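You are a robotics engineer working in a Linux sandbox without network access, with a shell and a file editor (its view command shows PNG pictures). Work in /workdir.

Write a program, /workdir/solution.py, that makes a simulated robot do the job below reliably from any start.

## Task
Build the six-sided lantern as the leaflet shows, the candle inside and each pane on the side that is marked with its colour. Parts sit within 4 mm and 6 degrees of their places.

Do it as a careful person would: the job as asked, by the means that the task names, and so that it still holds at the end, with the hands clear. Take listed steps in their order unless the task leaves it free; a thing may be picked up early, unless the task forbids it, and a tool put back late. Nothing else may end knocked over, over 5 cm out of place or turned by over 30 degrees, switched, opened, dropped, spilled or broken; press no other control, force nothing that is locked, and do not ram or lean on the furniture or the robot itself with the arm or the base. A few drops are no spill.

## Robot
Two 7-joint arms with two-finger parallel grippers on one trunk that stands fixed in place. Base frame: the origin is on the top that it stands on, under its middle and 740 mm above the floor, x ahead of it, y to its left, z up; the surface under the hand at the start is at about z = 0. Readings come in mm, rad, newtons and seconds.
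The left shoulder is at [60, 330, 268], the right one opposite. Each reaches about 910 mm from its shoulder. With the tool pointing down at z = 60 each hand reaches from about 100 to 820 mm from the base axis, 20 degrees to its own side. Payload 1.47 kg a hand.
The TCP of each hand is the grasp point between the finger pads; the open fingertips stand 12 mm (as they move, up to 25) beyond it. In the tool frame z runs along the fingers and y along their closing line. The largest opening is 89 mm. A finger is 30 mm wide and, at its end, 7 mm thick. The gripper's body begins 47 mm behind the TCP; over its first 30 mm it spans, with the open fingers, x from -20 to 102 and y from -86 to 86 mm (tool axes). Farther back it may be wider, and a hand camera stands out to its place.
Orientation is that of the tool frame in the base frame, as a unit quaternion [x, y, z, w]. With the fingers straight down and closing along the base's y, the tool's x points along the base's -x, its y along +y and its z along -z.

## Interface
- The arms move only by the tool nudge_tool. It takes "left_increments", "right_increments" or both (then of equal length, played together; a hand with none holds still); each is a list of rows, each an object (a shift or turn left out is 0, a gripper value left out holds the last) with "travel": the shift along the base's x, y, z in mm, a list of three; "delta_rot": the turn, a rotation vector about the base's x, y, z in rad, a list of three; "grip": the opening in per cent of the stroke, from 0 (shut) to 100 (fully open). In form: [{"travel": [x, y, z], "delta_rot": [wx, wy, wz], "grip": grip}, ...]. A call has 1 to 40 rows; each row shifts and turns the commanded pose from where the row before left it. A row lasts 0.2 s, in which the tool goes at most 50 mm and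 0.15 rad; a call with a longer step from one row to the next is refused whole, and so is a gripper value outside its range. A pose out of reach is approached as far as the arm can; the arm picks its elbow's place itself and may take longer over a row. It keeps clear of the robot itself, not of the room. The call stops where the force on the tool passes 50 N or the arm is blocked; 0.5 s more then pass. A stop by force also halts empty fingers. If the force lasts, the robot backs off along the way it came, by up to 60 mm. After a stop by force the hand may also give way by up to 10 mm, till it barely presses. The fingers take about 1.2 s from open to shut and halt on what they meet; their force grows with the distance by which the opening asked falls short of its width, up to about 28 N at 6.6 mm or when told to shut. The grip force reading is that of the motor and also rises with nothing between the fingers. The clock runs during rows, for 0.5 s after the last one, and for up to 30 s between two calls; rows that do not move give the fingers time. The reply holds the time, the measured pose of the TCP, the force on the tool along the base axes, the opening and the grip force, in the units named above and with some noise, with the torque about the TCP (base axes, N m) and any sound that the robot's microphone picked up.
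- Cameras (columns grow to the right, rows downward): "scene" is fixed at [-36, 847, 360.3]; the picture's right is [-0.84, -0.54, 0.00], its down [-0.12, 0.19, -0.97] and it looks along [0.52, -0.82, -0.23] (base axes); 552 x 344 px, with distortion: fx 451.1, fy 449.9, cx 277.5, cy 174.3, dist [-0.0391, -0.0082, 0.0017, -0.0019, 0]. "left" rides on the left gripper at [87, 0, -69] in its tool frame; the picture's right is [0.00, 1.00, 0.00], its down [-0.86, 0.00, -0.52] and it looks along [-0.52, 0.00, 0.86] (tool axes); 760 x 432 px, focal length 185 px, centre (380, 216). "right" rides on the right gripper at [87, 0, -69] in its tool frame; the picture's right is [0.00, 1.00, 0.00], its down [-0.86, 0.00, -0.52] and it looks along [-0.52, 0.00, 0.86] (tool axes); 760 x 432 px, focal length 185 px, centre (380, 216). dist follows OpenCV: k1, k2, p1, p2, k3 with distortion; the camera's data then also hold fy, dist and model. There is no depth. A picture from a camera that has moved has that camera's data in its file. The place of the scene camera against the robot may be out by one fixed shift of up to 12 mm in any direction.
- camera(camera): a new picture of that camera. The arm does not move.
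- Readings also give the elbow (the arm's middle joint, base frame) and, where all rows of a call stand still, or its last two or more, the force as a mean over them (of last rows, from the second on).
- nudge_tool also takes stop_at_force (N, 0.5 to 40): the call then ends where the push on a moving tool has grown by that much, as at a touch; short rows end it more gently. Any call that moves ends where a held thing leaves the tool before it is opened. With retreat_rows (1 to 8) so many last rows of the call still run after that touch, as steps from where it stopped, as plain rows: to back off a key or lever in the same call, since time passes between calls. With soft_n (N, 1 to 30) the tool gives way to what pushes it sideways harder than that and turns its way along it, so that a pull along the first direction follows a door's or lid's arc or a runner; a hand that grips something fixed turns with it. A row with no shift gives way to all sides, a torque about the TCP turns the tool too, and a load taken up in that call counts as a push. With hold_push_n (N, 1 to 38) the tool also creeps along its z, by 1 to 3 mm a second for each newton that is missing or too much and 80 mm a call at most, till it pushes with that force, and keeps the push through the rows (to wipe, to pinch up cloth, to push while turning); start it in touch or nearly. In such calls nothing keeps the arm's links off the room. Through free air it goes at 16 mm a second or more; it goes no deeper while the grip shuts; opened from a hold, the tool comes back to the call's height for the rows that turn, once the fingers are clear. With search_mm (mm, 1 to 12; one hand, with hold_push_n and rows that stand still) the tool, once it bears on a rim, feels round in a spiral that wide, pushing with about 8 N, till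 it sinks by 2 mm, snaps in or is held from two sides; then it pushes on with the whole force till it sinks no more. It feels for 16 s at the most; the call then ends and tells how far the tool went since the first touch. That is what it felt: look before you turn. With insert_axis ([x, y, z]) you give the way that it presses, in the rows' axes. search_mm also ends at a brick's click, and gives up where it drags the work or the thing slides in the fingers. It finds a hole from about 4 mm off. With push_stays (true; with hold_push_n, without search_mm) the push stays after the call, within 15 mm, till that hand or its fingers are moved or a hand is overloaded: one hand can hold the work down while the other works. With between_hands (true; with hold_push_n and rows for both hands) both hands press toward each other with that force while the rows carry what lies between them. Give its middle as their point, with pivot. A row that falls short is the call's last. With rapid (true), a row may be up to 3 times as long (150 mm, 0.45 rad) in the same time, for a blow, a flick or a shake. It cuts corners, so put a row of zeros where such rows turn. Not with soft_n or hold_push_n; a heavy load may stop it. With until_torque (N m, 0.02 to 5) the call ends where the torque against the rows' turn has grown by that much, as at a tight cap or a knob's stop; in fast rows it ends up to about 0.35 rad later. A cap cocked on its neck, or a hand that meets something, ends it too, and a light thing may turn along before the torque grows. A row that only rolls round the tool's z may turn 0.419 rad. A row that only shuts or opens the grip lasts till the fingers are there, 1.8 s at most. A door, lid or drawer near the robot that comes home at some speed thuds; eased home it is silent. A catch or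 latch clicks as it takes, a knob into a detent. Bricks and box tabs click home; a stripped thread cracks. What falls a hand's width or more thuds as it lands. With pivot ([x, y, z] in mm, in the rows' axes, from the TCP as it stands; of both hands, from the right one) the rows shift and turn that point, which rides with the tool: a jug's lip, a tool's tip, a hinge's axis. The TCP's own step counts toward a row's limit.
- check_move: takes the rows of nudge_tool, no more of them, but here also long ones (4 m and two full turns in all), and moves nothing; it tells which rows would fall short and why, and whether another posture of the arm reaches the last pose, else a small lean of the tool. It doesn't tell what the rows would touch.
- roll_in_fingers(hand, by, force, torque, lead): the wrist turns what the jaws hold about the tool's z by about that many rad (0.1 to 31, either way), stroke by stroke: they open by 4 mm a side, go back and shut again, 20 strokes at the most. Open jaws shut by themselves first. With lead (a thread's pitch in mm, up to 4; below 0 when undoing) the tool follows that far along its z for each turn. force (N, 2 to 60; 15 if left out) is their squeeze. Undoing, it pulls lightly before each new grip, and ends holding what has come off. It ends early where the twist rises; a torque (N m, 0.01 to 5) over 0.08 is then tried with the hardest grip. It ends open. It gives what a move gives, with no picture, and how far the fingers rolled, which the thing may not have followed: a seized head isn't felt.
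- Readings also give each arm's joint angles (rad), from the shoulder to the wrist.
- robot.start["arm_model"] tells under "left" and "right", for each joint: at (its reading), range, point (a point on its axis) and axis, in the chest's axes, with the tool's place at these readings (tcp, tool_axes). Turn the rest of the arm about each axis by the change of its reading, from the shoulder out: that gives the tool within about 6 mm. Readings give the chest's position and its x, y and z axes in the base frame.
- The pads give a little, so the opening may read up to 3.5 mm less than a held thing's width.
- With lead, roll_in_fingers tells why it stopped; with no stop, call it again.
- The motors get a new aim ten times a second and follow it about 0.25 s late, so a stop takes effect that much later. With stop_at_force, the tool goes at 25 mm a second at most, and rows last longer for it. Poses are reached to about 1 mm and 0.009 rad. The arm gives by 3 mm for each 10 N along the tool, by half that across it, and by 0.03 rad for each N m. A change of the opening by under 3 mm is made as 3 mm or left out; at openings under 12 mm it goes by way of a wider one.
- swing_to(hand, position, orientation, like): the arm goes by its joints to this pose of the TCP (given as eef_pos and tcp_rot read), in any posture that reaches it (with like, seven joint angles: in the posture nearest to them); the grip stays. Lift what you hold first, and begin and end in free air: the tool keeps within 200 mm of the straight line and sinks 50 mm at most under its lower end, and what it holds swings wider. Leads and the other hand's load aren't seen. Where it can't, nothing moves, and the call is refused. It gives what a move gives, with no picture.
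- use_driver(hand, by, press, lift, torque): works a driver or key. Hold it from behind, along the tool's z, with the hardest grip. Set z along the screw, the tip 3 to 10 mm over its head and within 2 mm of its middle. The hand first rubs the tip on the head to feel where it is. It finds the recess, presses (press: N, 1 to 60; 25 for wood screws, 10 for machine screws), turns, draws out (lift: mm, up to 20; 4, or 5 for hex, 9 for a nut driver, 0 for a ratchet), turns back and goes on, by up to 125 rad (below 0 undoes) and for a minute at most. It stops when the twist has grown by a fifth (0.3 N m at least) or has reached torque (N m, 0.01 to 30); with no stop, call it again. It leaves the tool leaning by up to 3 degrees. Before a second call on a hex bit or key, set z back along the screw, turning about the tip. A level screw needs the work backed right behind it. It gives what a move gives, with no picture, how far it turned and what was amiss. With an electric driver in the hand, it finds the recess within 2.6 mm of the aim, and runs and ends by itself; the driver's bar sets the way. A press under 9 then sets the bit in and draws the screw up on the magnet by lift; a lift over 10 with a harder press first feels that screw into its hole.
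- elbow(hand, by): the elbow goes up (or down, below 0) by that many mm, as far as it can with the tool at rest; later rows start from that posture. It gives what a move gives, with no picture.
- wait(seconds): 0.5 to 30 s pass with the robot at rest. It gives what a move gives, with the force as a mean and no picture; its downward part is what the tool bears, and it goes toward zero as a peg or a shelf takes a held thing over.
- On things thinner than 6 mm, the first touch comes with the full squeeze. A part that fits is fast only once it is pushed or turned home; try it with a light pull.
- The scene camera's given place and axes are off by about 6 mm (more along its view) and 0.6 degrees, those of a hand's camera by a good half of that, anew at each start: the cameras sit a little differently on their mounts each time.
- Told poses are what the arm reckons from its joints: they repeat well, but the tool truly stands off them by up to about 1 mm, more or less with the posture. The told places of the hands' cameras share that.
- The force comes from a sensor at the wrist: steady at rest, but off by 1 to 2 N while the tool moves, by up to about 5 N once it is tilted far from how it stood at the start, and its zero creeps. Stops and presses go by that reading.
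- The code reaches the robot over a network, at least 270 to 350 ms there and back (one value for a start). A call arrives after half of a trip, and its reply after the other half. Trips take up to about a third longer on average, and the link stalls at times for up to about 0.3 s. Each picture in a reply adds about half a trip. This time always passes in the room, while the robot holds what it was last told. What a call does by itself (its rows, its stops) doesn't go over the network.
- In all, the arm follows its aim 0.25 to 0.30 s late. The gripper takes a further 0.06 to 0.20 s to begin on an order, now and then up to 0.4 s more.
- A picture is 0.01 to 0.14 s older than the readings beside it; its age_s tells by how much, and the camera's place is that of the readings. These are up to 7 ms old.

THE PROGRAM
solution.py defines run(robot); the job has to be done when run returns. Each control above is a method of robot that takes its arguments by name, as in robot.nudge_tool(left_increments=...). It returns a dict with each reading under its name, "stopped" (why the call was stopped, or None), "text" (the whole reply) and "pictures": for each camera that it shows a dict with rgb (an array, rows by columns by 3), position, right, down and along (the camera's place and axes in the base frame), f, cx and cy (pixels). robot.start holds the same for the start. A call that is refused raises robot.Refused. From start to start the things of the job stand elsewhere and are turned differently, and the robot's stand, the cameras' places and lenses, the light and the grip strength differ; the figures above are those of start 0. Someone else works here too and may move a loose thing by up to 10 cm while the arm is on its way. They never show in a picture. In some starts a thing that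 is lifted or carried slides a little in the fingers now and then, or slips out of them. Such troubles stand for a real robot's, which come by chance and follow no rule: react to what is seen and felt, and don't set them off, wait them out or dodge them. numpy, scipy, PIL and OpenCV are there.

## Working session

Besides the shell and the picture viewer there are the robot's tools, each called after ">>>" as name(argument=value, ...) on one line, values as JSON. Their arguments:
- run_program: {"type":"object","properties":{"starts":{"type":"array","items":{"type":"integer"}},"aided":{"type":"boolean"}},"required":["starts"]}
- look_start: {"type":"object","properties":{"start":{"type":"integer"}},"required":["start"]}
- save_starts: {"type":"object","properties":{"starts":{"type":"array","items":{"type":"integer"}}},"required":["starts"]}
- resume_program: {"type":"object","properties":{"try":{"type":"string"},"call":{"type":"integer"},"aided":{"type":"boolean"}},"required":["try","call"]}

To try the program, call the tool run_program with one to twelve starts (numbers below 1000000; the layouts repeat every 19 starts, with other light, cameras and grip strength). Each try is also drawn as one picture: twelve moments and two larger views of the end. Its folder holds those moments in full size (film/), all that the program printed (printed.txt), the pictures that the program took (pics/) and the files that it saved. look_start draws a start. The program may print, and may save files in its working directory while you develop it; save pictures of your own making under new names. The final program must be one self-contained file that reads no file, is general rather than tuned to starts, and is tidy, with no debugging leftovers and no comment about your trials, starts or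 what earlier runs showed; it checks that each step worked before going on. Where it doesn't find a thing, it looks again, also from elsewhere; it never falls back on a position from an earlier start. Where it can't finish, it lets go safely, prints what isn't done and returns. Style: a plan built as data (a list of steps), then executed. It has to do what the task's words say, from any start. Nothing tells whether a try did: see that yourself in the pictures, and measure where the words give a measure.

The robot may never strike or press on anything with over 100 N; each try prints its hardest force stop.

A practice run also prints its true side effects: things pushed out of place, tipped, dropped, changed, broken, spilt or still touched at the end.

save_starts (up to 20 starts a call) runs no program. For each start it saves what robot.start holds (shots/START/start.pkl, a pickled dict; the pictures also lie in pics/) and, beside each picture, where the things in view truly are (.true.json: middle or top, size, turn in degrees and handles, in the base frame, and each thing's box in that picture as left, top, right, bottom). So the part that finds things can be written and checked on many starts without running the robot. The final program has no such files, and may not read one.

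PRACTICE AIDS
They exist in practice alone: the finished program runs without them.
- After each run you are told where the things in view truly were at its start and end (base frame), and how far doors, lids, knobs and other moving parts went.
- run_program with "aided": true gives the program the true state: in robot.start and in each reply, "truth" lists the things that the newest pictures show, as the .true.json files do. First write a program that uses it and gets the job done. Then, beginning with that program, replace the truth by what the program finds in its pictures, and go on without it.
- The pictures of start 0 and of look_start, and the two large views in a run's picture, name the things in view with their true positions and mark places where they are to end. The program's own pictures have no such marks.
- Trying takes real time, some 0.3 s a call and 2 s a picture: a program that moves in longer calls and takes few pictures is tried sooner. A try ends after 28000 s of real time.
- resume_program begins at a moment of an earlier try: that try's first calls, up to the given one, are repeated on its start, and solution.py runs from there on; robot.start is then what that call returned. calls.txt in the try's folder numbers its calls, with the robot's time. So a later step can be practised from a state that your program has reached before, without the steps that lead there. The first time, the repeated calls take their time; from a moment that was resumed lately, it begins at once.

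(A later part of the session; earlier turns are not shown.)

>>> run_program(starts=[117,118,119,120,121,122,123,124,125,126], aided=false)

```text
start 117: the program ran to its end; ended at 893 s after 458 calls; force stops 0; side effects: none; picture: runs/060_start117/film.png
truly, at the start (base frame, mm): lantern plinth middle [429.0, -2.0, 11.0], turned 180.0 degrees; lantern post middle [156.0, 172.0, 70.0], turned -62.0 degrees; lantern post middle [182.0, 123.0, 70.0], turned -62.0 degrees; lantern post middle [207.0, 74.0, 70.0], turned -62.0 degrees; lantern post middle [209.0, 200.0, 70.0], turned -62.0 degrees; lantern post middle [235.0, 151.0, 70.0], turned -62.0 degrees; lantern post middle [260.0, 102.0, 70.0], turned -62.0 degrees; orange pane middle [359.0, -189.0, 62.0], turned -123.0 degrees; green pane middle [406.0, -219.0, 62.0], turned -123.0 degrees; blue pane middle [314.0, -260.0, 62.0], turned -123.0 degrees; orange pane middle [406.0, -319.0, 62.0], turned -123.0 degrees; green pane middle [449.0, -247.0, 62.0], turned -123.0 degrees; blue pane middle [360.0, -290.0, 62.0], turned -123.0 degrees; flameless votive middle [260.0, -4.0, 34.0], turned -114.0 degrees; lantern roof middle [457.0, 353.0, 51.0], turned -152.0 degrees; leaflet middle [658.0, -32.0, 133.0], turned -91.0 degrees
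truly, at the end (base frame, mm): lantern plinth middle [429.0, -2.0, 11.0], turned 180.0 degrees; lantern post middle [399.0, -54.0, 70.0], turned -121.0 degrees; lantern post middle [459.0, -54.0, 70.0], turned -60.0 degrees; lantern post middle [460.0, 50.0, 70.0], turned 60.0 degrees; lantern post middle [369.0, -1.0, 70.0], turned 180.0 degrees; lantern post middle [400.0, 50.0, 70.0], turned 120.0 degrees; lantern post middle [489.0, -3.0, 70.0], turned 0.0 degrees; green pane middle [428.0, -54.0, 76.0], turned 179.0 degrees; blue pane middle [474.0, -28.0, 76.0], turned -120.0 degrees; green pane middle [429.0, 50.0, 76.0], turned 180.0 degrees; blue pane middle [384.0, 25.0, 76.0], turned -121.0 degrees; lantern roof middle [430.0, -2.0, 173.0], turned 179.0 degrees; pane holder middle [380.0, -253.0, 12.0], turned -123.0 degrees; post holder middle [208.0, 137.0, 11.0], turned -62.0 degrees; leaflet middle [658.0, -32.0, 133.0], turned -91.0 degrees
candle: the candle is out of sight
The lantern is built.

start 118: the program ran to its end; ended at 922 s after 441 calls; force stops 0; side effects: none; picture: runs/060_start118/film.png
truly, at the start (base frame, mm): lantern plinth middle [349.0, 17.0, 11.0], turned 174.0 degrees; lantern post middle [285.0, 320.0, 70.0], turned -90.0 degrees; lantern post middle [285.0, 265.0, 70.0], turned -90.0 degrees; lantern post middle [285.0, 210.0, 70.0], turned -90.0 degrees; lantern post middle [345.0, 320.0, 70.0], turned -90.0 degrees; lantern post middle [345.0, 265.0, 70.0], turned -90.0 degrees; lantern post middle [345.0, 210.0, 70.0], turned -90.0 degrees; orange pane middle [221.0, -142.0, 62.0], turned -101.0 degrees; green pane middle [275.0, -153.0, 62.0], turned -101.0 degrees; blue pane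 middle [205.0, -224.0, 62.0], turned -101.0 degrees; orange pane middle [313.0, -246.0, 62.0], turned -101.0 degrees; green pane middle [326.0, -163.0, 62.0], turned -101.0 degrees; blue pane middle [259.0, -235.0, 62.0], turned -101.0 degrees; flameless votive middle [202.0, 139.0, 34.0], turned -78.0 degrees; lantern roof middle [450.0, 224.0, 51.0], turned -92.0 degrees; post holder middle [315.0, 265.0, 11.0], turned -90.0 degrees
truly, at the end (base frame, mm): lantern plinth middle [349.0, 17.0, 11.0], turned 174.0 degrees; lantern post middle [290.0, 23.0, 70.0], turned 173.0 degrees; lantern post middle [325.0, 72.0, 70.0], turned 114.0 degrees; lantern post middle [314.0, -32.0, 70.0], turned -126.0 degrees; lantern post middle [384.0, 66.0, 70.0], turned 53.0 degrees; lantern post middle [409.0, 11.0, 70.0], turned -6.0 degrees; lantern post middle [374.0, -37.0, 70.0], turned -67.0 degrees; green pane middle [344.0, -35.0, 76.0], turned 175.0 degrees; blue pane middle [391.0, -13.0, 76.0], turned -126.0 degrees; green pane middle [355.0, 69.0, 76.0], turned 174.0 degrees; blue pane middle [308.0, 48.0, 76.0], turned -126.0 degrees; lantern roof middle [349.0, 17.0, 173.0], turned -127.0 degrees; post holder middle [315.0, 265.0, 11.0], turned -90.0 degrees; pane holder middle [265.0, -194.0, 12.0], turned -101.0 degrees
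The lantern is built.

start 119: the program ran to its end; ended at 1607 s after 727 calls; force stops 0; side effects: none; picture: runs/060_start119/film.png
truly, at the start (base frame, mm): lantern plinth middle [319.0, 146.0, 11.0], turned 169.0 degrees; lantern post middle [209.0, 437.0, 70.0], turned -73.0 degrees; lantern post middle [225.0, 385.0, 70.0], turned -73.0 degrees; lantern post middle [241.0, 332.0, 70.0], turned -73.0 degrees; lantern post middle [266.0, 455.0, 70.0], turned -73.0 degrees; lantern post middle [283.0, 402.0, 70.0], turned -73.0 degrees; lantern post middle [299.0, 350.0, 70.0], turned -73.0 degrees; orange pane middle [353.0, -1.0, 62.0], turned -109.0 degrees; green pane middle [404.0, -19.0, 62.0], turned -109.0 degrees; blue pane middle [325.0, -80.0, 62.0], turned -109.0 degrees; orange pane middle [429.0, -117.0, 62.0], turned -109.0 degrees; green pane middle [453.0, -36.0, 62.0], turned -109.0 degrees; blue pane middle [377.0, -98.0, 62.0], turned -109.0 degrees; flameless votive middle [139.0, 134.0, 34.0], turned -145.0 degrees; lantern roof middle [451.0, 418.0, 51.0], turned 23.0 degrees; leaflet middle [609.0, 45.0, 133.0], turned -93.0 degrees
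truly, at the end (base frame, mm): lantern plinth middle [320.0, 146.0, 11.0], turned 169.0 degrees; lantern post middle [261.0, 158.0, 70.0], turned 170.0 degrees; lantern post middle [378.0, 135.0, 70.0], turned -12.0 degrees; lantern post middle [281.0, 101.0, 70.0], turned -131.0 degrees; lantern post middle [339.0, 90.0, 70.0], turned -71.0 degrees; lantern post middle [359.0, 191.0, 70.0], turned 49.0 degrees; lantern post middle [300.0, 203.0, 70.0], turned 109.0 degrees; green pane middle [329.0, 197.0, 76.0], turned -11.0 degrees; blue pane middle [280.0, 180.0, 76.0], turned -131.0 degrees; green pane middle [310.0, 96.0, 76.0], turned 169.0 degrees; blue pane middle [358.0, 112.0, 76.0], turned -131.0 degrees; lantern roof middle [320.0, 145.0, 173.0], turned -11.0 degrees; post holder middle [251.0, 392.0, 11.0], turned -72.0 degrees; leaflet middle [609.0, 45.0, 133.0], turned -93.0 degrees; pane holder middle [391.0, -60.0, 12.0], turned -110.0 degrees
post: the left arm did not get there (stopped in row 12 (left hand): the held thing left the tool; the commanded pose is now the measured one)
post: the left arm did not get there (stopped in row 26 (left hand): the held thing left the tool; the commanded pose is now the measured one)
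post: it is not seen in the fingers
post: it is not seen in the fingers
roof: the left arm did not get there (stopped in row 3 (left hand): the held thing left the tool; the commanded pose is now the measured one)
The lantern is built.

start 120: the program ran to its end; ended at 969 s after 491 calls; force stops 0; side effects: none; picture: runs/060_start120/film.png
truly, at the start (base frame, mm): lantern plinth middle [409.0, -72.0, 11.0], turned 174.0 degrees; lantern post middle [284.0, 264.0, 70.0], turned -82.0 degrees; lantern post middle [293.0, 210.0, 70.0], turned -82.0 degrees; lantern post middle [301.0, 155.0, 70.0], turned -82.0 degrees; lantern post middle [344.0, 273.0, 70.0], turned -82.0 degrees; lantern post middle [352.0, 219.0, 70.0], turned -82.0 degrees; lantern post middle [360.0, 164.0, 70.0], turned -82.0 degrees; orange pane middle [265.0, -212.0, 62.0], turned -113.0 degrees; green pane middle [316.0, -233.0, 62.0], turned -113.0 degrees; blue pane middle [232.0, -289.0, 62.0], turned -113.0 degrees; orange pane middle [333.0, -332.0, 62.0], turned -113.0 degrees; green pane middle [363.0, -254.0, 62.0], turned -113.0 degrees; blue pane middle [283.0, -311.0, 62.0], turned -113.0 degrees; flameless votive middle [118.0, 237.0, 34.0], turned 164.0 degrees; lantern roof middle [567.0, 306.0, 51.0], turned -74.0 degrees; pane holder middle [297.0, -271.0, 12.0], turned -113.0 degrees
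truly, at the end (base frame, mm): lantern plinth middle [409.0, -72.0, 11.0], turned 174.0 degrees; lantern post middle [349.0, -65.0, 70.0], turned 174.0 degrees; lantern post middle [384.0, -16.0, 70.0], turned 114.0 degrees; lantern post middle [433.0, -127.0, 70.0], turned -66.0 degrees; lantern post middle [373.0, -120.0, 70.0], turned -126.0 degrees; lantern post middle [468.0, -78.0, 70.0], turned -7.0 degrees; orange pane middle [361.0, -92.0, 76.0], turned -66.0 degrees; green pane middle [403.0, -123.0, 76.0], turned 173.0 degrees; blue pane middle [451.0, -102.0, 76.0], turned -125.0 degrees; blue pane middle [366.0, -41.0, 76.0], turned -126.0 degrees; lantern roof middle [408.0, -72.0, 173.0], turned -127.0 degrees; pane holder middle [297.0, -271.0, 12.0], turned -113.0 degrees; post holder middle [322.0, 214.0, 11.0], turned -81.0 degrees; leaflet middle [644.0, -83.0, 133.0], turned -81.0 degrees
candle: the left arm cannot get there with this grip
The lantern is built.

start 121: the program ran to its end; ended at 858 s after 446 calls; force stops 0; side effects: none; picture: runs/060_start121/film.png
truly, at the start (base frame, mm): lantern plinth middle [416.0, -73.0, 11.0], turned 37.0 degrees; lantern post middle [302.0, 247.0, 70.0], turned -107.0 degrees; lantern post middle [286.0, 195.0, 70.0], turned -107.0 degrees; lantern post middle [270.0, 142.0, 70.0], turned -107.0 degrees; lantern post middle [360.0, 230.0, 70.0], turned -107.0 degrees; lantern post middle [343.0, 177.0, 70.0], turned -107.0 degrees; lantern post middle [327.0, 124.0, 70.0], turned -107.0 degrees; orange pane middle [321.0, -291.0, 62.0], turned -62.0 degrees; green pane middle [370.0, -265.0, 62.0], turned -62.0 degrees; blue pane middle [361.0, -365.0, 62.0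], turned -62.0 degrees; orange pane middle [458.0, -312.0, 62.0], turned -62.0 degrees; green pane middle [415.0, -240.0, 62.0], turned -62.0 degrees; blue pane middle [410.0, -338.0, 62.0], turned -62.0 degrees; flameless votive middle [249.0, 34.0, 34.0], turned 75.0 degrees; lantern roof middle [508.0, 258.0, 51.0], turned 140.0 degrees; pane holder middle [388.0, -302.0, 12.0], turned -62.0 degrees
truly, at the end (base frame, mm): lantern plinth middle [416.0, -73.0, 11.0], turned 37.0 degrees; lantern post middle [360.0, -50.0, 70.0], turned 158.0 degrees; lantern post middle [369.0, -110.0, 70.0], turned -143.0 degrees; lantern post middle [424.0, -133.0, 70.0], turned -83.0 degrees; lantern post middle [408.0, -14.0, 70.0], turned 97.0 degrees; lantern post middle [471.0, -96.0, 70.0], turned -23.0 degrees; orange pane middle [396.0, -121.0, 76.0], turned -23.0 degrees; green pane middle [447.0, -115.0, 76.0], turned 38.0 degrees; green pane middle [384.0, -32.0, 76.0], turned 37.0 degrees; blue pane middle [365.0, -80.0, 76.0], turned 98.0 degrees; lantern roof middle [416.0, -74.0, 173.0], turned 97.0 degrees; pane holder middle [388.0, -303.0, 12.0], turned -62.0 degrees; post holder middle [314.0, 186.0, 11.0], turned -107.0 degrees; leaflet middle [653.0, -119.0, 133.0], turned -90.0 degrees
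The lantern is built.

start 122: the program ran to its end; ended at 898 s after 463 calls; force stops 0; side effects: none; picture: runs/060_start122/film.png
truly, at the start (base frame, mm): lantern plinth middle [350.0, 128.0, 11.0], turned 157.0 degrees; lantern post middle [218.0, 467.0, 70.0], turned -105.0 degrees; lantern post middle [204.0, 414.0, 70.0], turned -105.0 degrees; lantern post middle [190.0, 361.0, 70.0], turned -105.0 degrees; lantern post middle [276.0, 452.0, 70.0], turned -105.0 degrees; lantern post middle [262.0, 399.0, 70.0], turned -105.0 degrees; lantern post middle [248.0, 345.0, 70.0], turned -105.0 degrees; orange pane middle [255.0, -46.0, 62.0], turned -92.0 degrees; green pane middle [310.0, -48.0, 62.0], turned -92.0 degrees; blue pane middle [252.0, -130.0, 62.0], turned -92.0 degrees; orange pane middle [362.0, -133.0, 62.0], turned -92.0 degrees; green pane middle [361.0, -49.0, 62.0], turned -92.0 degrees; blue pane middle [307.0, -132.0, 62.0], turned -92.0 degrees; flameless votive middle [178.0, 163.0, 34.0], turned -93.0 degrees; lantern roof middle [428.0, 441.0, 51.0], turned -54.0 degrees; leaflet middle [579.0, 100.0, 133.0], turned -90.0 degrees
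truly, at the end (base frame, mm): lantern plinth middle [350.0, 128.0, 11.0], turned 157.0 degrees; lantern post middle [357.0, 69.0, 70.0], turned -84.0 degrees; lantern post middle [343.0, 188.0, 70.0], turned 97.0 degrees; lantern post middle [302.0, 92.0, 70.0], turned -144.0 degrees; lantern post middle [405.0, 104.0, 70.0], turned -25.0 degrees; lantern post middle [398.0, 164.0, 70.0], turned 37.0 degrees; lantern post middle [295.0, 152.0, 70.0], turned 157.0 degrees; orange pane middle [299.0, 122.0, 76.0], turned -83.0 degrees; green pane middle [330.0, 80.0, 76.0], turned 157.0 degrees; blue pane middle [381.0, 86.0, 76.0], turned -144.0 degrees; blue pane middle [319.0, 170.0, 76.0], turned -142.0 degrees; lantern roof middle [351.0, 128.0, 173.0], turned -83.0 degrees; leaflet middle [579.0, 100.0, 133.0], turned -90.0 degrees; post holder middle [233.0, 406.0, 11.0], turned -105.0 degrees; pane holder middle [306.0, -90.0, 12.0], turned -92.0 degrees
The lantern is built.

start 123: the program ran to its end; ended at 955 s after 477 calls; force stops 0; side effects: none; picture: runs/060_start123/film.png
truly, at the start (base frame, mm): lantern plinth middle [408.0, 75.0, 11.0], turned -164.0 degrees; lantern post middle [197.0, 290.0, 70.0], turned -88.0 degrees; lantern post middle [199.0, 235.0, 70.0], turned -88.0 degrees; lantern post middle [201.0, 180.0, 70.0], turned -88.0 degrees; lantern post middle [257.0, 292.0, 70.0], turned -88.0 degrees; lantern post middle [259.0, 237.0, 70.0], turned -88.0 degrees; lantern post middle [261.0, 183.0, 70.0], turned -88.0 degrees; orange pane middle [312.0, -177.0, 62.0], turned -78.0 degrees; green pane middle [366.0, -165.0, 62.0], turned -78.0 degrees; blue pane middle [330.0, -259.0, 62.0],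 turned -78.0 degrees; orange pane middle [438.0, -236.0, 62.0], turned -78.0 degrees; green pane middle [416.0, -154.0, 62.0], turned -78.0 degrees; blue pane middle [384.0, -247.0, 62.0], turned -78.0 degrees; flameless votive middle [307.0, -58.0, 34.0], turned 55.0 degrees; lantern roof middle [457.0, 312.0, 51.0], turned -81.0 degrees; pane holder middle [373.0, -207.0, 12.0], turned -78.0 degrees
truly, at the end (base frame, mm): lantern plinth middle [408.0, 75.0, 11.0], turned -164.0 degrees; lantern post middle [350.0, 59.0, 70.0], turned -164.0 degrees; lantern post middle [393.0, 17.0, 70.0], turned -104.0 degrees; lantern post middle [451.0, 34.0, 70.0], turned -44.0 degrees; lantern post middle [365.0, 117.0, 70.0], turned 136.0 degrees; lantern post middle [423.0, 134.0, 70.0], turned 76.0 degrees; lantern post middle [466.0, 92.0, 70.0], turned 17.0 degrees; orange pane middle [372.0, 39.0, 76.0], turned -44.0 degrees; green pane middle [422.0, 26.0, 76.0], turned -164.0 degrees; blue pane middle [458.0, 63.0, 76.0], turned -105.0 degrees; orange pane middle [444.0, 113.0, 76.0], turned -44.0 degrees; green pane middle [394.0, 126.0, 76.0], turned -164.0 degrees; blue pane middle [358.0, 89.0, 76.0], turned -104.0 degrees; lantern roof middle [409.0, 75.0, 173.0], turned -104.0 degrees; pane holder middle [371.0, -207.0, 12.0], turned -78.0 degrees; post holder middle [228.0, 236.0, 11.0], turned -88.0 degrees
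The lantern is built.

start 124: the program ran to its end; ended at 1018 s after 535 calls; force stops 0; side effects: none; picture: runs/060_start124/film.png
truly, at the start (base frame, mm): lantern plinth middle [368.0, 31.0, 11.0], turned -42.0 degrees; lantern post middle [194.0, 331.0, 70.0], turned -104.0 degrees; lantern post middle [180.0, 277.0, 70.0], turned -104.0 degrees; lantern post middle [167.0, 224.0, 70.0], turned -104.0 degrees; lantern post middle [252.0, 316.0, 70.0], turned -104.0 degrees; lantern post middle [238.0, 263.0, 70.0], turned -104.0 degrees; lantern post middle [225.0, 209.0, 70.0], turned -104.0 degrees; orange pane middle [242.0, -158.0, 62.0], turned -84.0 degrees; green pane middle [297.0, -153.0, 62.0], turned -84.0 degrees; blue pane middle [250.0, -242.0, 62.0], turned -84.0 degrees; orange pane middle [360.0, -231.0, 62.0], turned -84.0 degrees; green pane middle [348.0, -148.0, 62.0], turned -84.0 degrees; blue pane middle [305.0, -236.0, 62.0], turned -84.0 degrees; flameless votive middle [214.0, -41.0, 34.0], turned 155.0 degrees; lantern roof middle [415.0, 375.0, 51.0], turned -116.0 degrees; leaflet middle [625.0, -124.0, 133.0], turned -90.0 degrees
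truly, at the end (base frame, mm): lantern plinth middle [368.0, 31.0, 11.0], turned -42.0 degrees; lantern post middle [311.0, 12.0, 70.0], turned -162.0 degrees; lantern post middle [425.0, 50.0, 70.0], turned 18.0 degrees; lantern post middle [356.0, -27.0, 70.0], turned -103.0 degrees; lantern post middle [380.0, 90.0, 70.0], turned 78.0 degrees; lantern post middle [323.0, 71.0, 70.0], turned 138.0 degrees; lantern post middle [413.0, -9.0, 70.0], turned -42.0 degrees; orange pane middle [419.0, 21.0, 76.0], turned -102.0 degrees; green pane middle [403.0, 70.0, 76.0], turned -42.0 degrees; blue pane middle [352.0, 81.0, 76.0], turned -161.0 degrees; orange pane middle [318.0, 42.0, 76.0], turned -102.0 degrees; green pane middle [334.0, -8.0, 76.0], turned -41.0 degrees; blue pane middle [384.0, -18.0, 76.0], turned -162.0 degrees; lantern roof middle [369.0, 31.0, 173.0], turned -162.0 degrees; pane holder middle [299.0, -195.0, 12.0], turned -84.0 degrees; leaflet middle [625.0, -124.0, 133.0], turned -90.0 degrees
post: the left arm did not get there (stopped in row 9 (left hand): the held thing left the tool; the commanded pose is now the measured one)
The lantern is built.

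start 125: the program ran to its end; ended at 881 s after 457 calls; force stops 0; side effects: none; picture: runs/060_start125/film.png
truly, at the start (base frame, mm): lantern plinth middle [206.0, -37.0, 11.0], turned 73.0 degrees; lantern post middle [289.0, 243.0, 70.0], turned -82.0 degrees; lantern post middle [297.0, 188.0, 70.0], turned -82.0 degrees; lantern post middle [305.0, 134.0, 70.0], turned -82.0 degrees; lantern post middle [348.0, 252.0, 70.0], turned -82.0 degrees; lantern post middle [356.0, 197.0, 70.0], turned -82.0 degrees; lantern post middle [364.0, 143.0, 70.0], turned -82.0 degrees; orange pane middle [269.0, -251.0, 62.0], turned -76.0 degrees; green pane middle [323.0, -238.0, 62.0], turned -76.0 degrees; blue pane middle [290.0, -332.0, 62.0], turned -76.0 degrees; orange pane middle [397.0, -305.0, 62.0], turned -76.0 degrees; green pane middle [373.0, -225.0, 62.0], turned -76.0 degrees; blue pane middle [343.0, -319.0, 62.0], turned -76.0 degrees; flameless votive middle [405.0, 43.0, 34.0], turned -82.0 degrees; lantern roof middle [535.0, 220.0, 51.0], turned 3.0 degrees; pane holder middle [331.0, -279.0, 12.0], turned -76.0 degrees
truly, at the end (base frame, mm): lantern plinth middle [206.0, -37.0, 11.0], turned 73.0 degrees; lantern post middle [165.0, 7.0, 70.0], turned 133.0 degrees; lantern post middle [247.0, -81.0, 70.0], turned -47.0 degrees; lantern post middle [189.0, -94.0, 70.0], turned -107.0 degrees; lantern post middle [148.0, -50.0, 70.0], turned -167.0 degrees; lantern post middle [264.0, -23.0, 70.0], turned 13.0 degrees; orange pane middle [218.0, -87.0, 76.0], turned 14.0 degrees; green pane middle [255.0, -52.0, 76.0], turned -107.0 degrees; green pane middle [157.0, -21.0, 76.0], turned -107.0 degrees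; lantern roof middle [206.0, -37.0, 173.0], turned -47.0 degrees; leaflet middle [580.0, -199.0, 133.0], turned -95.0 degrees; pane holder middle [331.0, -279.0, 12.0], turned -76.0 degrees; post holder middle [326.0, 193.0, 11.0], turned -82.0 degrees
The lantern is built.

start 126: the program ran to its end; ended at 931 s after 467 calls; force stops 0; side effects: none; picture: runs/060_start126/film.png
truly, at the start (base frame, mm): lantern plinth middle [347.0, 21.0, 11.0], turned -101.0 degrees; lantern post middle [222.0, 305.0, 70.0], turned -73.0 degrees; lantern post middle [239.0, 252.0, 70.0], turned -73.0 degrees; lantern post middle [255.0, 199.0, 70.0], turned -73.0 degrees; lantern post middle [280.0, 322.0, 70.0], turned -73.0 degrees; lantern post middle [296.0, 270.0, 70.0], turned -73.0 degrees; lantern post middle [312.0, 217.0, 70.0], turned -73.0 degrees; orange pane middle [264.0, -172.0, 62.0], turned -81.0 degrees; green pane middle [319.0, -163.0, 62.0], turned -81.0 degrees; blue pane middle [278.0, -255.0, 62.0], turned -81.0 degrees; orange pane middle [387.0, -237.0, 62.0], turned -81.0 degrees; green pane middle [369.0, -155.0, 62.0], turned -81.0 degrees; blue pane middle [332.0, -246.0, 62.0], turned -81.0 degrees; flameless votive middle [200.0, 47.0, 34.0], turned -19.0 degrees; lantern roof middle [593.0, 288.0, 51.0], turned -41.0 degrees; post holder middle [267.0, 261.0, 11.0], turned -73.0 degrees
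truly, at the end (base frame, mm): lantern plinth middle [347.0, 21.0, 11.0], turned -101.0 degrees; lantern post middle [290.0, 1.0, 70.0], turned -161.0 degrees; lantern post middle [301.0, 60.0, 70.0], turned 139.0 degrees; lantern post middle [335.0, -38.0, 70.0], turned -101.0 degrees; lantern post middle [358.0, 80.0, 70.0], turned 79.0 degrees; lantern post middle [392.0, -18.0, 70.0], turned -41.0 degrees; lantern post middle [403.0, 41.0, 70.0], turned 19.0 degrees; orange pane middle [363.0, -27.0, 76.0], turned -161.0 degrees; green pane middle [296.0, 31.0, 76.0], turned -100.0 degrees; blue pane middle [380.0, 61.0, 76.0], turned -40.0 degrees; orange pane middle [329.0, 70.0, 76.0], turned -161.0 degrees; green pane middle [398.0, 12.0, 76.0], turned -101.0 degrees; blue pane middle [313.0, -18.0, 76.0], turned -41.0 degrees; lantern roof middle [346.0, 20.0, 173.0], turned -101.0 degrees; pane holder middle [323.0, -205.0, 12.0], turned -81.0 degrees; post holder middle [267.0, 261.0, 11.0], turned -73.0 degrees
green pane: the right arm did not get there (stopped in row 5 (right hand): the held thing left the tool; the commanded pose is now the measured one)
The lantern is built.
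```

```bash
cd /workdir && cat measure.py && cat chk.py && python3 measure.py <<'EOF'
117 429 -2 180;P 399 -54 -121;P 459 -54 -60;P 460 50 60;P 369 -1 180;P 400 50 120;P 489 -3 0;G 428 -54 179;B 474 -28 -120;G 429 50 180;B 384 25 -121;R 430 -2 179
118 349 17 174;P 290 23 173;P 325 72 114;P 314 -32 -126;P 384 66 53;P 409 11 -6;P 374 -37 -67;G 344 -35 175;B 391 -13 -126;G 355 69 174;B 308 48 -126;R 349 17 -127
119 320 146 169;P 261 158 170;P 378 135 -12;P 281 101 -131;P 339 90 -71;P 359 191 49;P 300 203 109;G 329 197 -11;B 280 180 -131;G 310 96 169;B 358 112 -131;R 320 145 -11
120 409 -72 174;P 349 -65 174;P 384 -16 114;P 433 -127 -66;P 373 -120 -126;P 468 -78 -7;O 361 -92 -66;G 403 -123 173;B 451 -102 -125;B 366 -41 -126;R 408 -72 -127
121 416 -73 37;P 360 -50 158;P 369 -110 -143;P 424 -133 -83;P 408 -14 97;P 471 -96 -23;O 396 -121 -23;G 447 -115 38;G 384 -32 37;B 365 -80 98;R 416 -74 97
122 350 128 157;P 357 69 -84;P 343 188 97;P 302 92 -144;P 405 104 -25;P 398 164 37;P 295 152 157;O 299 122 -83;G 330 80 157;B 381 86 -144;B 319 170 -142;R 351 128 -83
123 408 75 -164;P 350 59 -164;P 393 17 -104;P 451 34 -44;P 365 117 136;P 423 134 76;P 466 92 17;O 372 39 -44;G 422 26 -164;B 458 63 -105;O 444 113 -44;G 394 126 -164;B 358 89 -104;R 409 75 -104
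124 368 31 -42;P 311 12 -162;P 425 50 18;P 356 -27 -103;P 380 90 78;P 323 71 138;P 413 -9 -42;O 419 21 -102;G 403 70 -42;B 352 81 -161;O 318 42 -102;G 334 -8 -41;B 384 -18 -162;R 369 31 -162
125 206 -37 73;P 165 7 133;P 247 -81 -47;P 189 -94 -107;P 148 -50 -167;P 264 -23 13;O 218 -87 14;G 255 -52 -107;G 157 -21 -107;R 206 -37 -47
126 347 21 -101;P 290 1 -161;P 301 60 139;P 335 -38 -101;P 358 80 79;P 392 -18 -41;P 403 41 19;O 363 -27 -161;G 296 31 -100;B 380 61 -40;O 329 70 -161;G 398 12 -101;B 313 -18 -41;R 346 20 -101
EOF
python3 chk.py 060 117:429:-2 118:349:17 119:320:146 120:409:-72 121:416:-73 122:350:128 123:408:75 124:368:31 125:206:-37 126:347:21
```

```text
# lines: start  plinth x y yaw ; P x y yaw ; O/G/B x y yaw ; R x y yaw
import sys,numpy as np
w=lambda a,p=360:(a+p/2)%p-p/2
for line in sys.stdin:
    head,*items=[s.split() for s in line.strip().split(';')]
    s,x,y,yaw=map(int,head); worst=[0,0]
    for k,a,b,t in items:
        a,b,t=int(a),int(b),int(t)
        r,dirs,off,per={'P':(60.2,range(0,360,60),0,360),'O':(52.1,(30,210),90,180),'G':(52.1,(90,270),90,180),'B':(52.1,(150,330),90,180),'R':(0,(0,),0,60)}[k]
        d,q=min((np.hypot(a-x-r*np.cos(np.radians(yaw+q)),b-y-r*np.sin(np.radians(yaw+q))),q) for q in dirs)
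        worst=[max(worst[0],d),max(worst[1],abs(w(t-yaw-q-off,per)))]
    print(s,len(items),'parts listed, worst %.1f mm %.0f deg'%tuple(worst))
# top views of the finished frame before the roof:  RUN START:X:Y ...
exec(open('dev.py').read())
from PIL import Image
run=int(sys.argv[1]); ims=[]
def load(f):
    j=json.load(open(f[:-4]+'.json')); j['rgb']=np.array(Image.open(f).convert('RGB'))
    return View(j,np.eye(4),20)
for a in sys.argv[2:]:
    s,x,y=map(int,a.split(':'))
    Fs=sorted(f for f in glob.glob(f'runs/{run:03d}_start{s}/pics/*.png') if 'scene' not in f)
    V=[load(f) for f in Fs[-16:]]
    d=np.array([np.hypot(*(v.tool[:2,3]-[x,y])) for v in V])
    k=len(V)-1
    while d[k]<160: k-=1        # roof being set
    far=k
    while d[k]>160: k-=1        # roof being fetched
    for v in (V[k],V[far+1]):
        m=cv2.resize(v.rgb[...,::-1],None,fx=2,fy=2,interpolation=cv2.INTER_CUBIC)
        m=crop(v,m,[[x,y,60]],2,(310,300)); cv2.putText(m,str(s),(3,20),0,0.7,(0,0,255),2); ims.append(m)
tile(ims,4)
117 11 parts listed, worst 1.1 mm 1 deg
118 11 parts listed, worst 1.2 mm 1 deg
119 11 parts listed, worst 1.3 mm 1 deg
120 10 parts listed, worst 1.3 mm 1 deg
121 10 parts listed, worst 1.3 mm 1 deg
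122 11 parts listed, worst 1.0 mm 2 deg
123 13 parts listed, worst 1.5 mm 1 deg
124 13 parts listed, worst 1.0 mm 1 deg
125 9 parts listed, worst 1.1 mm 1 deg
126 13 parts listed, worst 1.6 mm 1 deg
```

View /workdir/runs/060_start119/film.png

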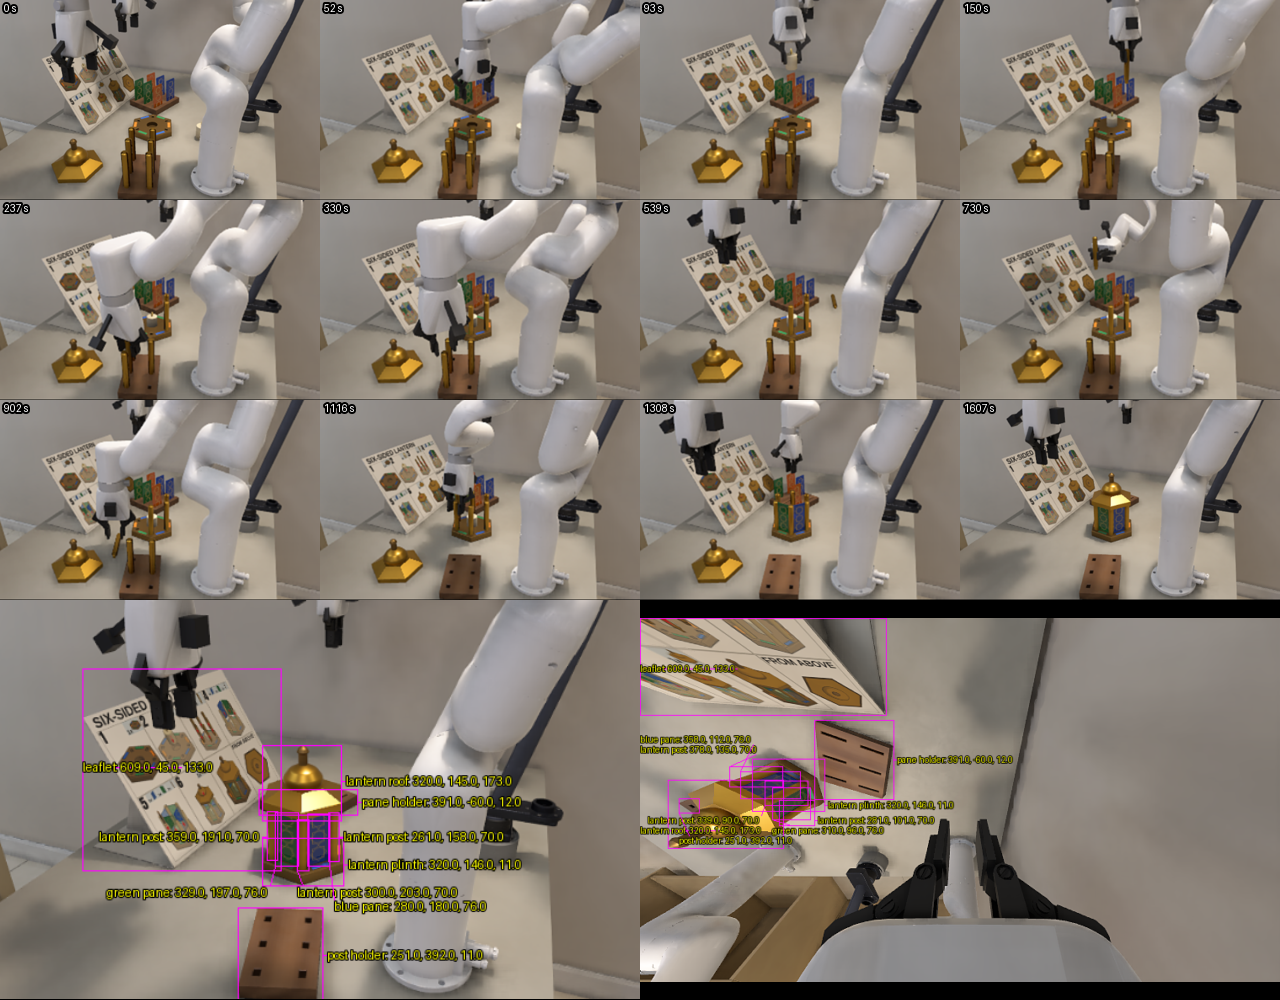

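View /workdir/v.png

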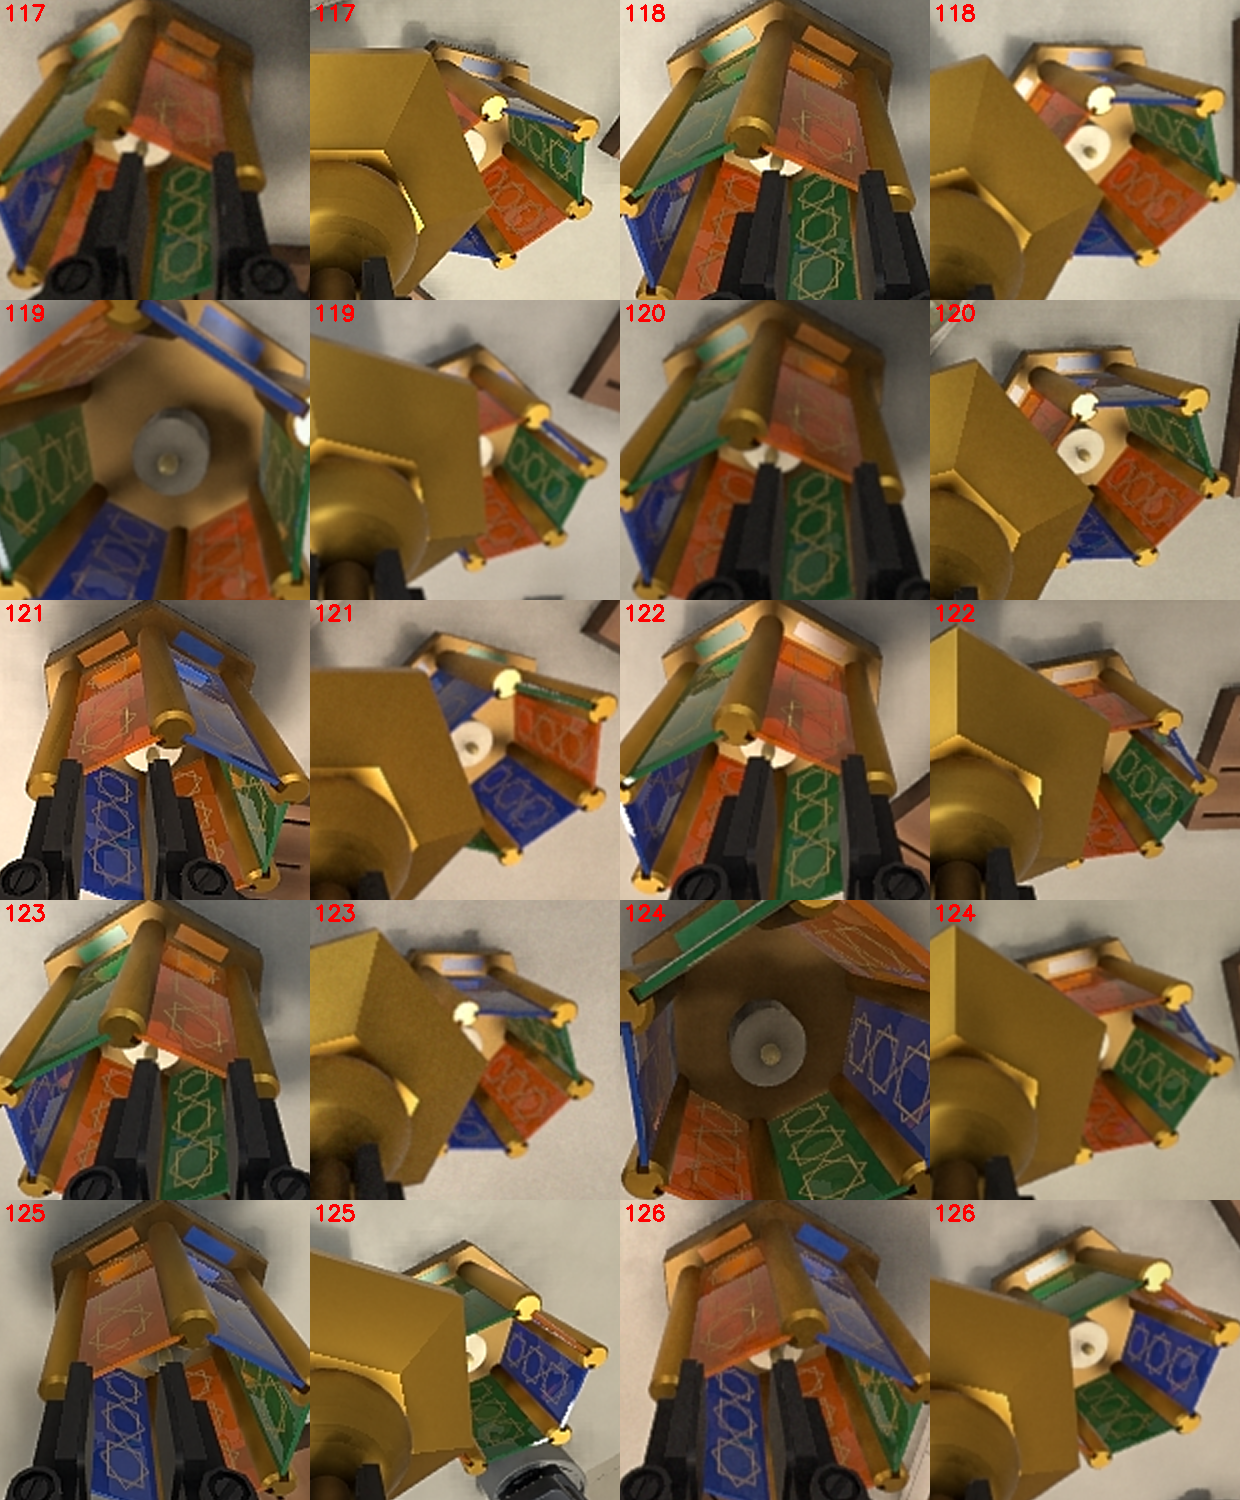

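```bash
cd /workdir && cat trace.py && ls runs/060_start119 && head -50 runs/060_start119/calls.txt
```

```text
# where the hand was at each picture:  RUN START
exec(open('dev.py').read())
run,s=map(int,sys.argv[1:3]); out=[]
for f in sorted(glob.glob(f'runs/{run:03d}_start{s}/pics/*.json')):
    if 'scene' in f: continue
    j=json.load(open(f)); j['rgb']=np.zeros((1,1,3)); t=View(j,np.eye(4),20).tool
    out.append('%s%s %.0f,%.0f,%.0f'%(os.path.basename(f)[:3],os.path.basename(f)[4],*t[:3,3])+('L' if lean_of(t)>70 else ''))
print(' | '.join(out[14:]))
calls.txt
film
film.png
pics
printed.txt
solution.py
1 3.6 s swing_to
2 4.0 s camera
3 7.9 s swing_to
4 8.3 s camera
5 11.1 s swing_to
6 11.4 s camera
7 13.3 s swing_to
8 13.7 s camera
9 18.4 s swing_to
10 19.9 s nudge_tool
11 20.2 s camera
12 22.6 s nudge_tool
13 23.0 s camera
14 27.5 s nudge_tool
15 27.8 s camera
16 32.4 s nudge_tool
17 33.0 s camera
18 35.4 s nudge_tool
19 38.5 s swing_to
20 42.6 s swing_to
21 44.1 s nudge_tool
22 44.5 s camera
23 46.8 s nudge_tool
24 47.1 s camera
25 51.7 s nudge_tool
26 52.0 s camera
27 56.4 s nudge_tool
28 56.8 s camera
29 66.8 s nudge_tool
30 69.5 s swing_to
31 69.9 s check_move
32 72.0 s nudge_tool
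33 72.3 s camera
34 74.8 s nudge_tool
35 75.1 s camera
36 76.7 s nudge_tool
37 79.6 s nudge_tool
38 81.7 s nudge_tool
39 83.6 s nudge_tool
40 87.8 s nudge_tool
41 91.1 s nudge_tool
42 91.5 s camera
43 93.2 s nudge_tool
44 96.1 s nudge_tool
45 98.1 s nudge_tool
46 98.5 s camera
47 100.2 s nudge_tool
48 105.0 s nudge_tool
49 106.6 s nudge_tool
50 108.7 s nudge_tool
```

```bash
cd /workdir && for s in 117 120; do python3 trace.py 60 $s | cut -c1-900; echo; done; python3 trace.py 60 119 | cut -c1-6000; cat dev.py
```

```text
044r 258,-3,200 | 047r 258,-3,91 | 050r 258,-3,280 | 056l 234,40,201 | 060l 234,40,280 | 065l 235,150,279 | 068l 234,-70,280 | 072r 262,32,280 | 074r 220,13,280 | 077r 208,58,280 | 082r 216,-49,200 | 084r 215,-49,92 | 095r 430,-1,279 | 100r 428,-2,73 | 108r 428,-0,110 | 115l 158,175,200 | 118l 157,173,165 | 127l 396,-53,280 | 132l 399,-54,139 | 138l 400,-54,176 | 144l 210,199,200 | 146l 210,201,165 | 155l 369,0,280 | 160l 371,-2,138 | 168l 371,-2,175 | 173l 182,124,200 | 175l 182,124,165 | 186l 460,-53,280 | 190l 458,-54,138 | 200l 459,-55,175 | 205l 236,151,200 | 208l 235,152,165 | 220l 400,51,280 | 224l 400,50,138 | 231l 400,50,175 | 236l 208,76,200 | 238l 208,75,165 | 246l 459,50,280 | 250l 461,50,139 | 257l 461,49,175 | 262l 262,104,200 | 264l 260,103,165 | 273l 489,-2,279 | 277l 491,-2,138 | 284l 491,-2,175 | 290r 311,-254,201 | 292r 311,-258,148 | 302r 475,-28,280 | 306r 473,-27,23

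048l 113,241,201 | 051l 119,238,92 | 061l 409,-70,281 | 079l 321,421,280 | 082l 293,383,280 | 084l 334,362,280 | 089l 323,427,200 | 091l 323,426,92 | 107l 409,-70,280 | 112l 408,-68,73 | 121l 408,-70,110 | 127l 283,264,200 | 129l 284,265,165 | 142l 348,-62,280 | 146l 350,-64,138 | 156l 350,-64,175 | 161l 292,210,200 | 163l 292,210,165 | 171l 384,-14,280 | 176l 384,-16,138 | 186l 384,-16,175 | 192l 344,274,200 | 195l 344,275,166 | 208l 373,-119,280 | 212l 372,-117,138 | 223l 373,-119,175 | 229l 301,156,201 | 231l 300,156,165 | 244l 433,-125,280 | 248l 432,-124,138 | 256l 432,-126,174 | 261l 351,219,199 | 263l 351,220,166 | 276l 444,-21,280 | 281l 445,-22,139 | 289l 446,-21,176 | 295l 360,165,200 | 297l 359,165,165 | 306l 468,-76,279 | 311l 467,-76,139 | 320l 468,-77,174 | 327r 230,-288,201 | 329r 230,-287,148 | 339r 450,-100,280 | 344r 449,-101,231 | 351r 449,-100,172 | 357r 313,-232,200 

044l 137,134,200 | 046l 138,134,92 | 055l 320,145,280 | 060l 319,145,72 | 069l 319,145,111 | 075l 226,383,200 | 081l 242,331,200 | 083l 242,331,165 | 095l 279,100,280 | 100l 280,99,137 | 112l 281,100,175 | 118l 209,436,200 | 120l 210,436,165 | 129l 261,158,280 | 133l 261,157,143 | 140l 261,155,180 | 146l 283,401,200 | 148l 284,401,165 | 161l 280,431,281 | 163l 256,392,280 | 165l 298,374,280 | 170l 299,348,200 | 172l 300,349,165 | 185l 300,202,280 | 190l 299,201,138 | 199l 300,201,175 | 204l 268,453,200 | 206l 267,454,165 | 220l 373,303,280 | 222l 333,280,280 | 224l 362,245,280 | 226r 460,-262,330 | 229l 450,180,331 | 231l 421,448,330 | 233r 451,-51,330 | 238l 352,384,105 | 240l 352,383,79 | 253l 318,455,281 | 256l 295,415,280 | 258l 339,399,280 | 260r 461,-262,330 | 262l 450,180,330 | 264l 420,448,330 | 266r 451,-51,330 | 271l 339,379,105 | 273l 339,379,79 | 288r 271,-178,280 | 290r 224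,-179,280 | 292r 230,-133,280 | 295r 462,-260,330 | 297l 449,180,330 | 299l 421,448,330 | 301r 452,-51,330 | 306r 227,-116,99 | 308r 227,-117,75 | 320r 420,40,250L | 323l 418,198,440 | 325l 445,73,440 | 327l 395,75,440 | 335r 279,-12,280 | 337r 236,-28,280 | 339r 228,18,280 | 341r 461,-260,330 | 343l 450,180,330 | 345l 420,450,330 | 347r 451,-50,330 | 352r 251,-3,100 | 354r 251,-2,76 | 365r 420,40,249L | 368l 419,196,441 | 371l 445,73,440 | 373l 396,75,439 | 381l 404,72,281 | 384l 358,73,280 | 386l 366,27,280 | 388r 461,-261,330 | 390l 450,179,330 | 392l 420,448,330 | 394r 451,-51,330 | 400l 395,74,112 | 402l 397,76,86 | 414l 406,299,281 | 417l 365,275,280 | 419l 395,240,280 | 421r 461,-261,330 | 423l 450,179,330 | 425l 419,449,330 | 427r 451,-50,330 | 431l 387,295,101 | 433l 386,295,76 | 446l 419,-40,248L | 449r 419,-197,440 | 451r 445,-73,440 | 453r 395,-75,440 | 458r 420,-55,376 | 460r 422,-56,350 | 471r 339,88,280 | 475r 340,89,139 | 486r 341,91,175 | 492l 223,382,201 | 494l 223,382,165 | 506l 381,135,280 | 510l 379,134,139 | 517l 379,133,175 | 522l 281,400,201 | 524l 280,400,166 | 531l 358,191,280 | 535l 359,190,138 | 546l 359,190,175 | 552r 323,-78,200 | 554r 327,-80,148 | 563r 280,178,280 | 567r 420,-55,311 | 568l 420,90,249L | 573r 281,181,280 | 577r 284,182,241 | 584r 284,182,279 | 588r 284,182,242 | 598r 284,183,182 | 605l 408,-22,200 | 607l 405,-22,149 | 615l 332,196,280 | 619l 330,196,231 | 627l 329,196,171 | 633r 426,-123,200 | 636r 430,-119,148 | 643r 369,162,279 | 647r 370,163,232 | 655r 370,162,172 | 660r 379,-99,200 | 662r 379,-100,148 | 673r 359,111,280 | 677r 360,111,231 | 685r 359,111,171 | 690r 460,-41,200 | 692r 459,-40,148 | 699r 311,95,280 | 703r 312,95,231 | 713r 312,95,171 | 719l 357,-1,199 | 721l 355,-3,148 | 732l 271,129,280 | 736l 270,129,232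 | 744l 270,128,172 | 749l 451,417,199 | 752l 452,416,145 | 762l 451,447,280 | 764l 423,410,280 | 766l 464,388,280 | 770l 454,419,200 | 772l 454,417,145 | 779l 369,254,280 | 783l 319,144,235 | 788l 321,144,277
import pickle,glob,sys,os,json
for f in sorted(glob.glob('/workdir/src/[a-y]_*.py')): exec(compile(open(f).read(),f,'exec'))
np.set_printoptions(precision=2,suppress=True,linewidth=200)
def pose_str(at): return '%.2f %.2f %.2f yaw %.2f lean %.2f'%(*at[:3,3],yaw_of(at),lean_of(at))
def draw(view,items,others=None,k=2,grip=False):
    m=cv2.resize(view.rgb[...,::-1].astype(np.uint8),None,fx=k,fy=k,interpolation=cv2.INTER_CUBIC)
    for shape,at in items:
        p,_=shape.outline(apply(inverse(at),view.camera[:3,3])); p=apply(at,p)
        ok=view.shows(p,Shape().add(shape,at),others or Shape())
        for q in view.pixels(p[ok]): cv2.circle(m,tuple(np.rint(((q+.5)*k-.5)*4).astype(int).tolist()),2,(255,255,0),-1,cv2.LINE_AA,2)
    if grip:
        for c,_ in view.gripper.solids[2:]:
            cv2.polylines(m,[cv2.convexHull(np.rint(view.pixels(c)*k).astype(np.int32))],True,(0,0,255))
    return m
def crop(view,m,pts,k,size=(500,400)):
    q=view.pixels(np.atleast_2d(pts)).mean(0)*k
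    return cv2.getRectSubPix(m,size,(float(round(q[0]))+.5,float(round(q[1]))+.5))
def tile(ims,n,name='/workdir/v.png'):
    ims=list(ims)
    while len(ims)%n: ims.append(ims[0]*0)
    cv2.imwrite(name,np.vstack([np.hstack(ims[i:i+n]) for i in range(0,len(ims),n)]))
def LV(run,n,mount=None):
    r=pickle.load(open(glob.glob(f'/workdir/runs/{run:03d}_*/p{n:03d}.pkl')[0],'rb'))
    v=View(r['p'],r.get('mount',np.eye(4)) if mount is None else twist(mount),r['read'][r['hand']+'_opening']); v.rec=r; return v
def ortho(v,at,hw,hh,s):
    j,i=np.meshgrid(np.arange(-hw,hw,s),np.arange(hh,-hh,-s))
    q=v.pixels(apply(at,np.stack([j,i,0*j],-1))).astype(np.float32)
    return cv2.remap(v.rgb[...,::-1].astype(np.uint8),q[...,0],q[...,1],cv2.INTER_CUBIC)
def LP(path,mount=None):
    r=pickle.load(open(path,'rb'))
    v=View(r['p'],r.get('mount',np.eye(4)) if mount is None else twist(mount),r['read'][r['hand']+'_opening']); v.rec=r; v.path=path; return v
def LS(run,s,n): return LP(f'/workdir/runs/{run:03d}_start{s}/p{n:03d}.pkl')
def tags(run,s):
    return sorted((int(os.path.basename(f)[1:-4]),pickle.load(open(f,'rb'))['tag']) for f in glob.glob(f'/workdir/runs/{run:03d}_start{s}/p*.pkl'))
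def truth_of(d):
    T=[]
    for f in sorted(glob.glob(d+'/p*.pkl'))[:12]: T+=pickle.load(open(f,'rb'))['truth']
    def g(n):
        c=[place(*t['centre'][:2],0,t['yaw']) for t in T if t['name']==n]
        if c: return c[0]
        key=n.split()[0]
        c={tuple(t['centre']):t for t in T if t['name'].endswith(key)}
        return place(*np.mean([k[:2] for k in c],0),0,list(c.values())[0]['yaw'])
    return {k:g(n) for k,n in dict(plinth='lantern plinth',posts='post holder',panes='pane holder',candle='flameless votive',roof='lantern roof').items()}
def dirs():
    D={}
    for d in sorted(glob.glob('/workdir/runs/01[45]_start*')): D[int(d.split('start')[-1])]=d
    return [D[k] for k in sorted(D)]
def surveys(d): return [LP(f) for f in sorted(glob.glob(d+'/p*.pkl'))[:4]]
def twelve(d):
    F=sorted(glob.glob(d+'/p*.pkl')); M={}
    for f in F[12:]:
        r=pickle.load(open(f,'rb')); M[r['hand']]=r['mount']
        if len(M)==2: break
    V=[LP(f) for f in F[:12]]
    for v in V: v.mount=M.get(v.rec['hand'],v.mount)
    return V
PLINTH=plinth_shape()
def table_of(v):
    T=Table(); s=v.rec['state']; T.marks=s['marks']
    for t,at in zip(T.things,s['things']): t.at=at
    for p,(k,c,th,local,fitted) in zip(T.parts,s['parts']):
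        p.colour=c; p.fitted=fitted; p.move_to(None if th is None else (T.things+[T.ground])[th],local)
    return T
def true_in_hand(v,key):
    c=[t for t in v.rec['truth'] if t['name'].endswith(key)]
    return min(c,key=lambda t:np.linalg.norm(v.tool[:3,3]-t['centre']-[0,0,40]))
```

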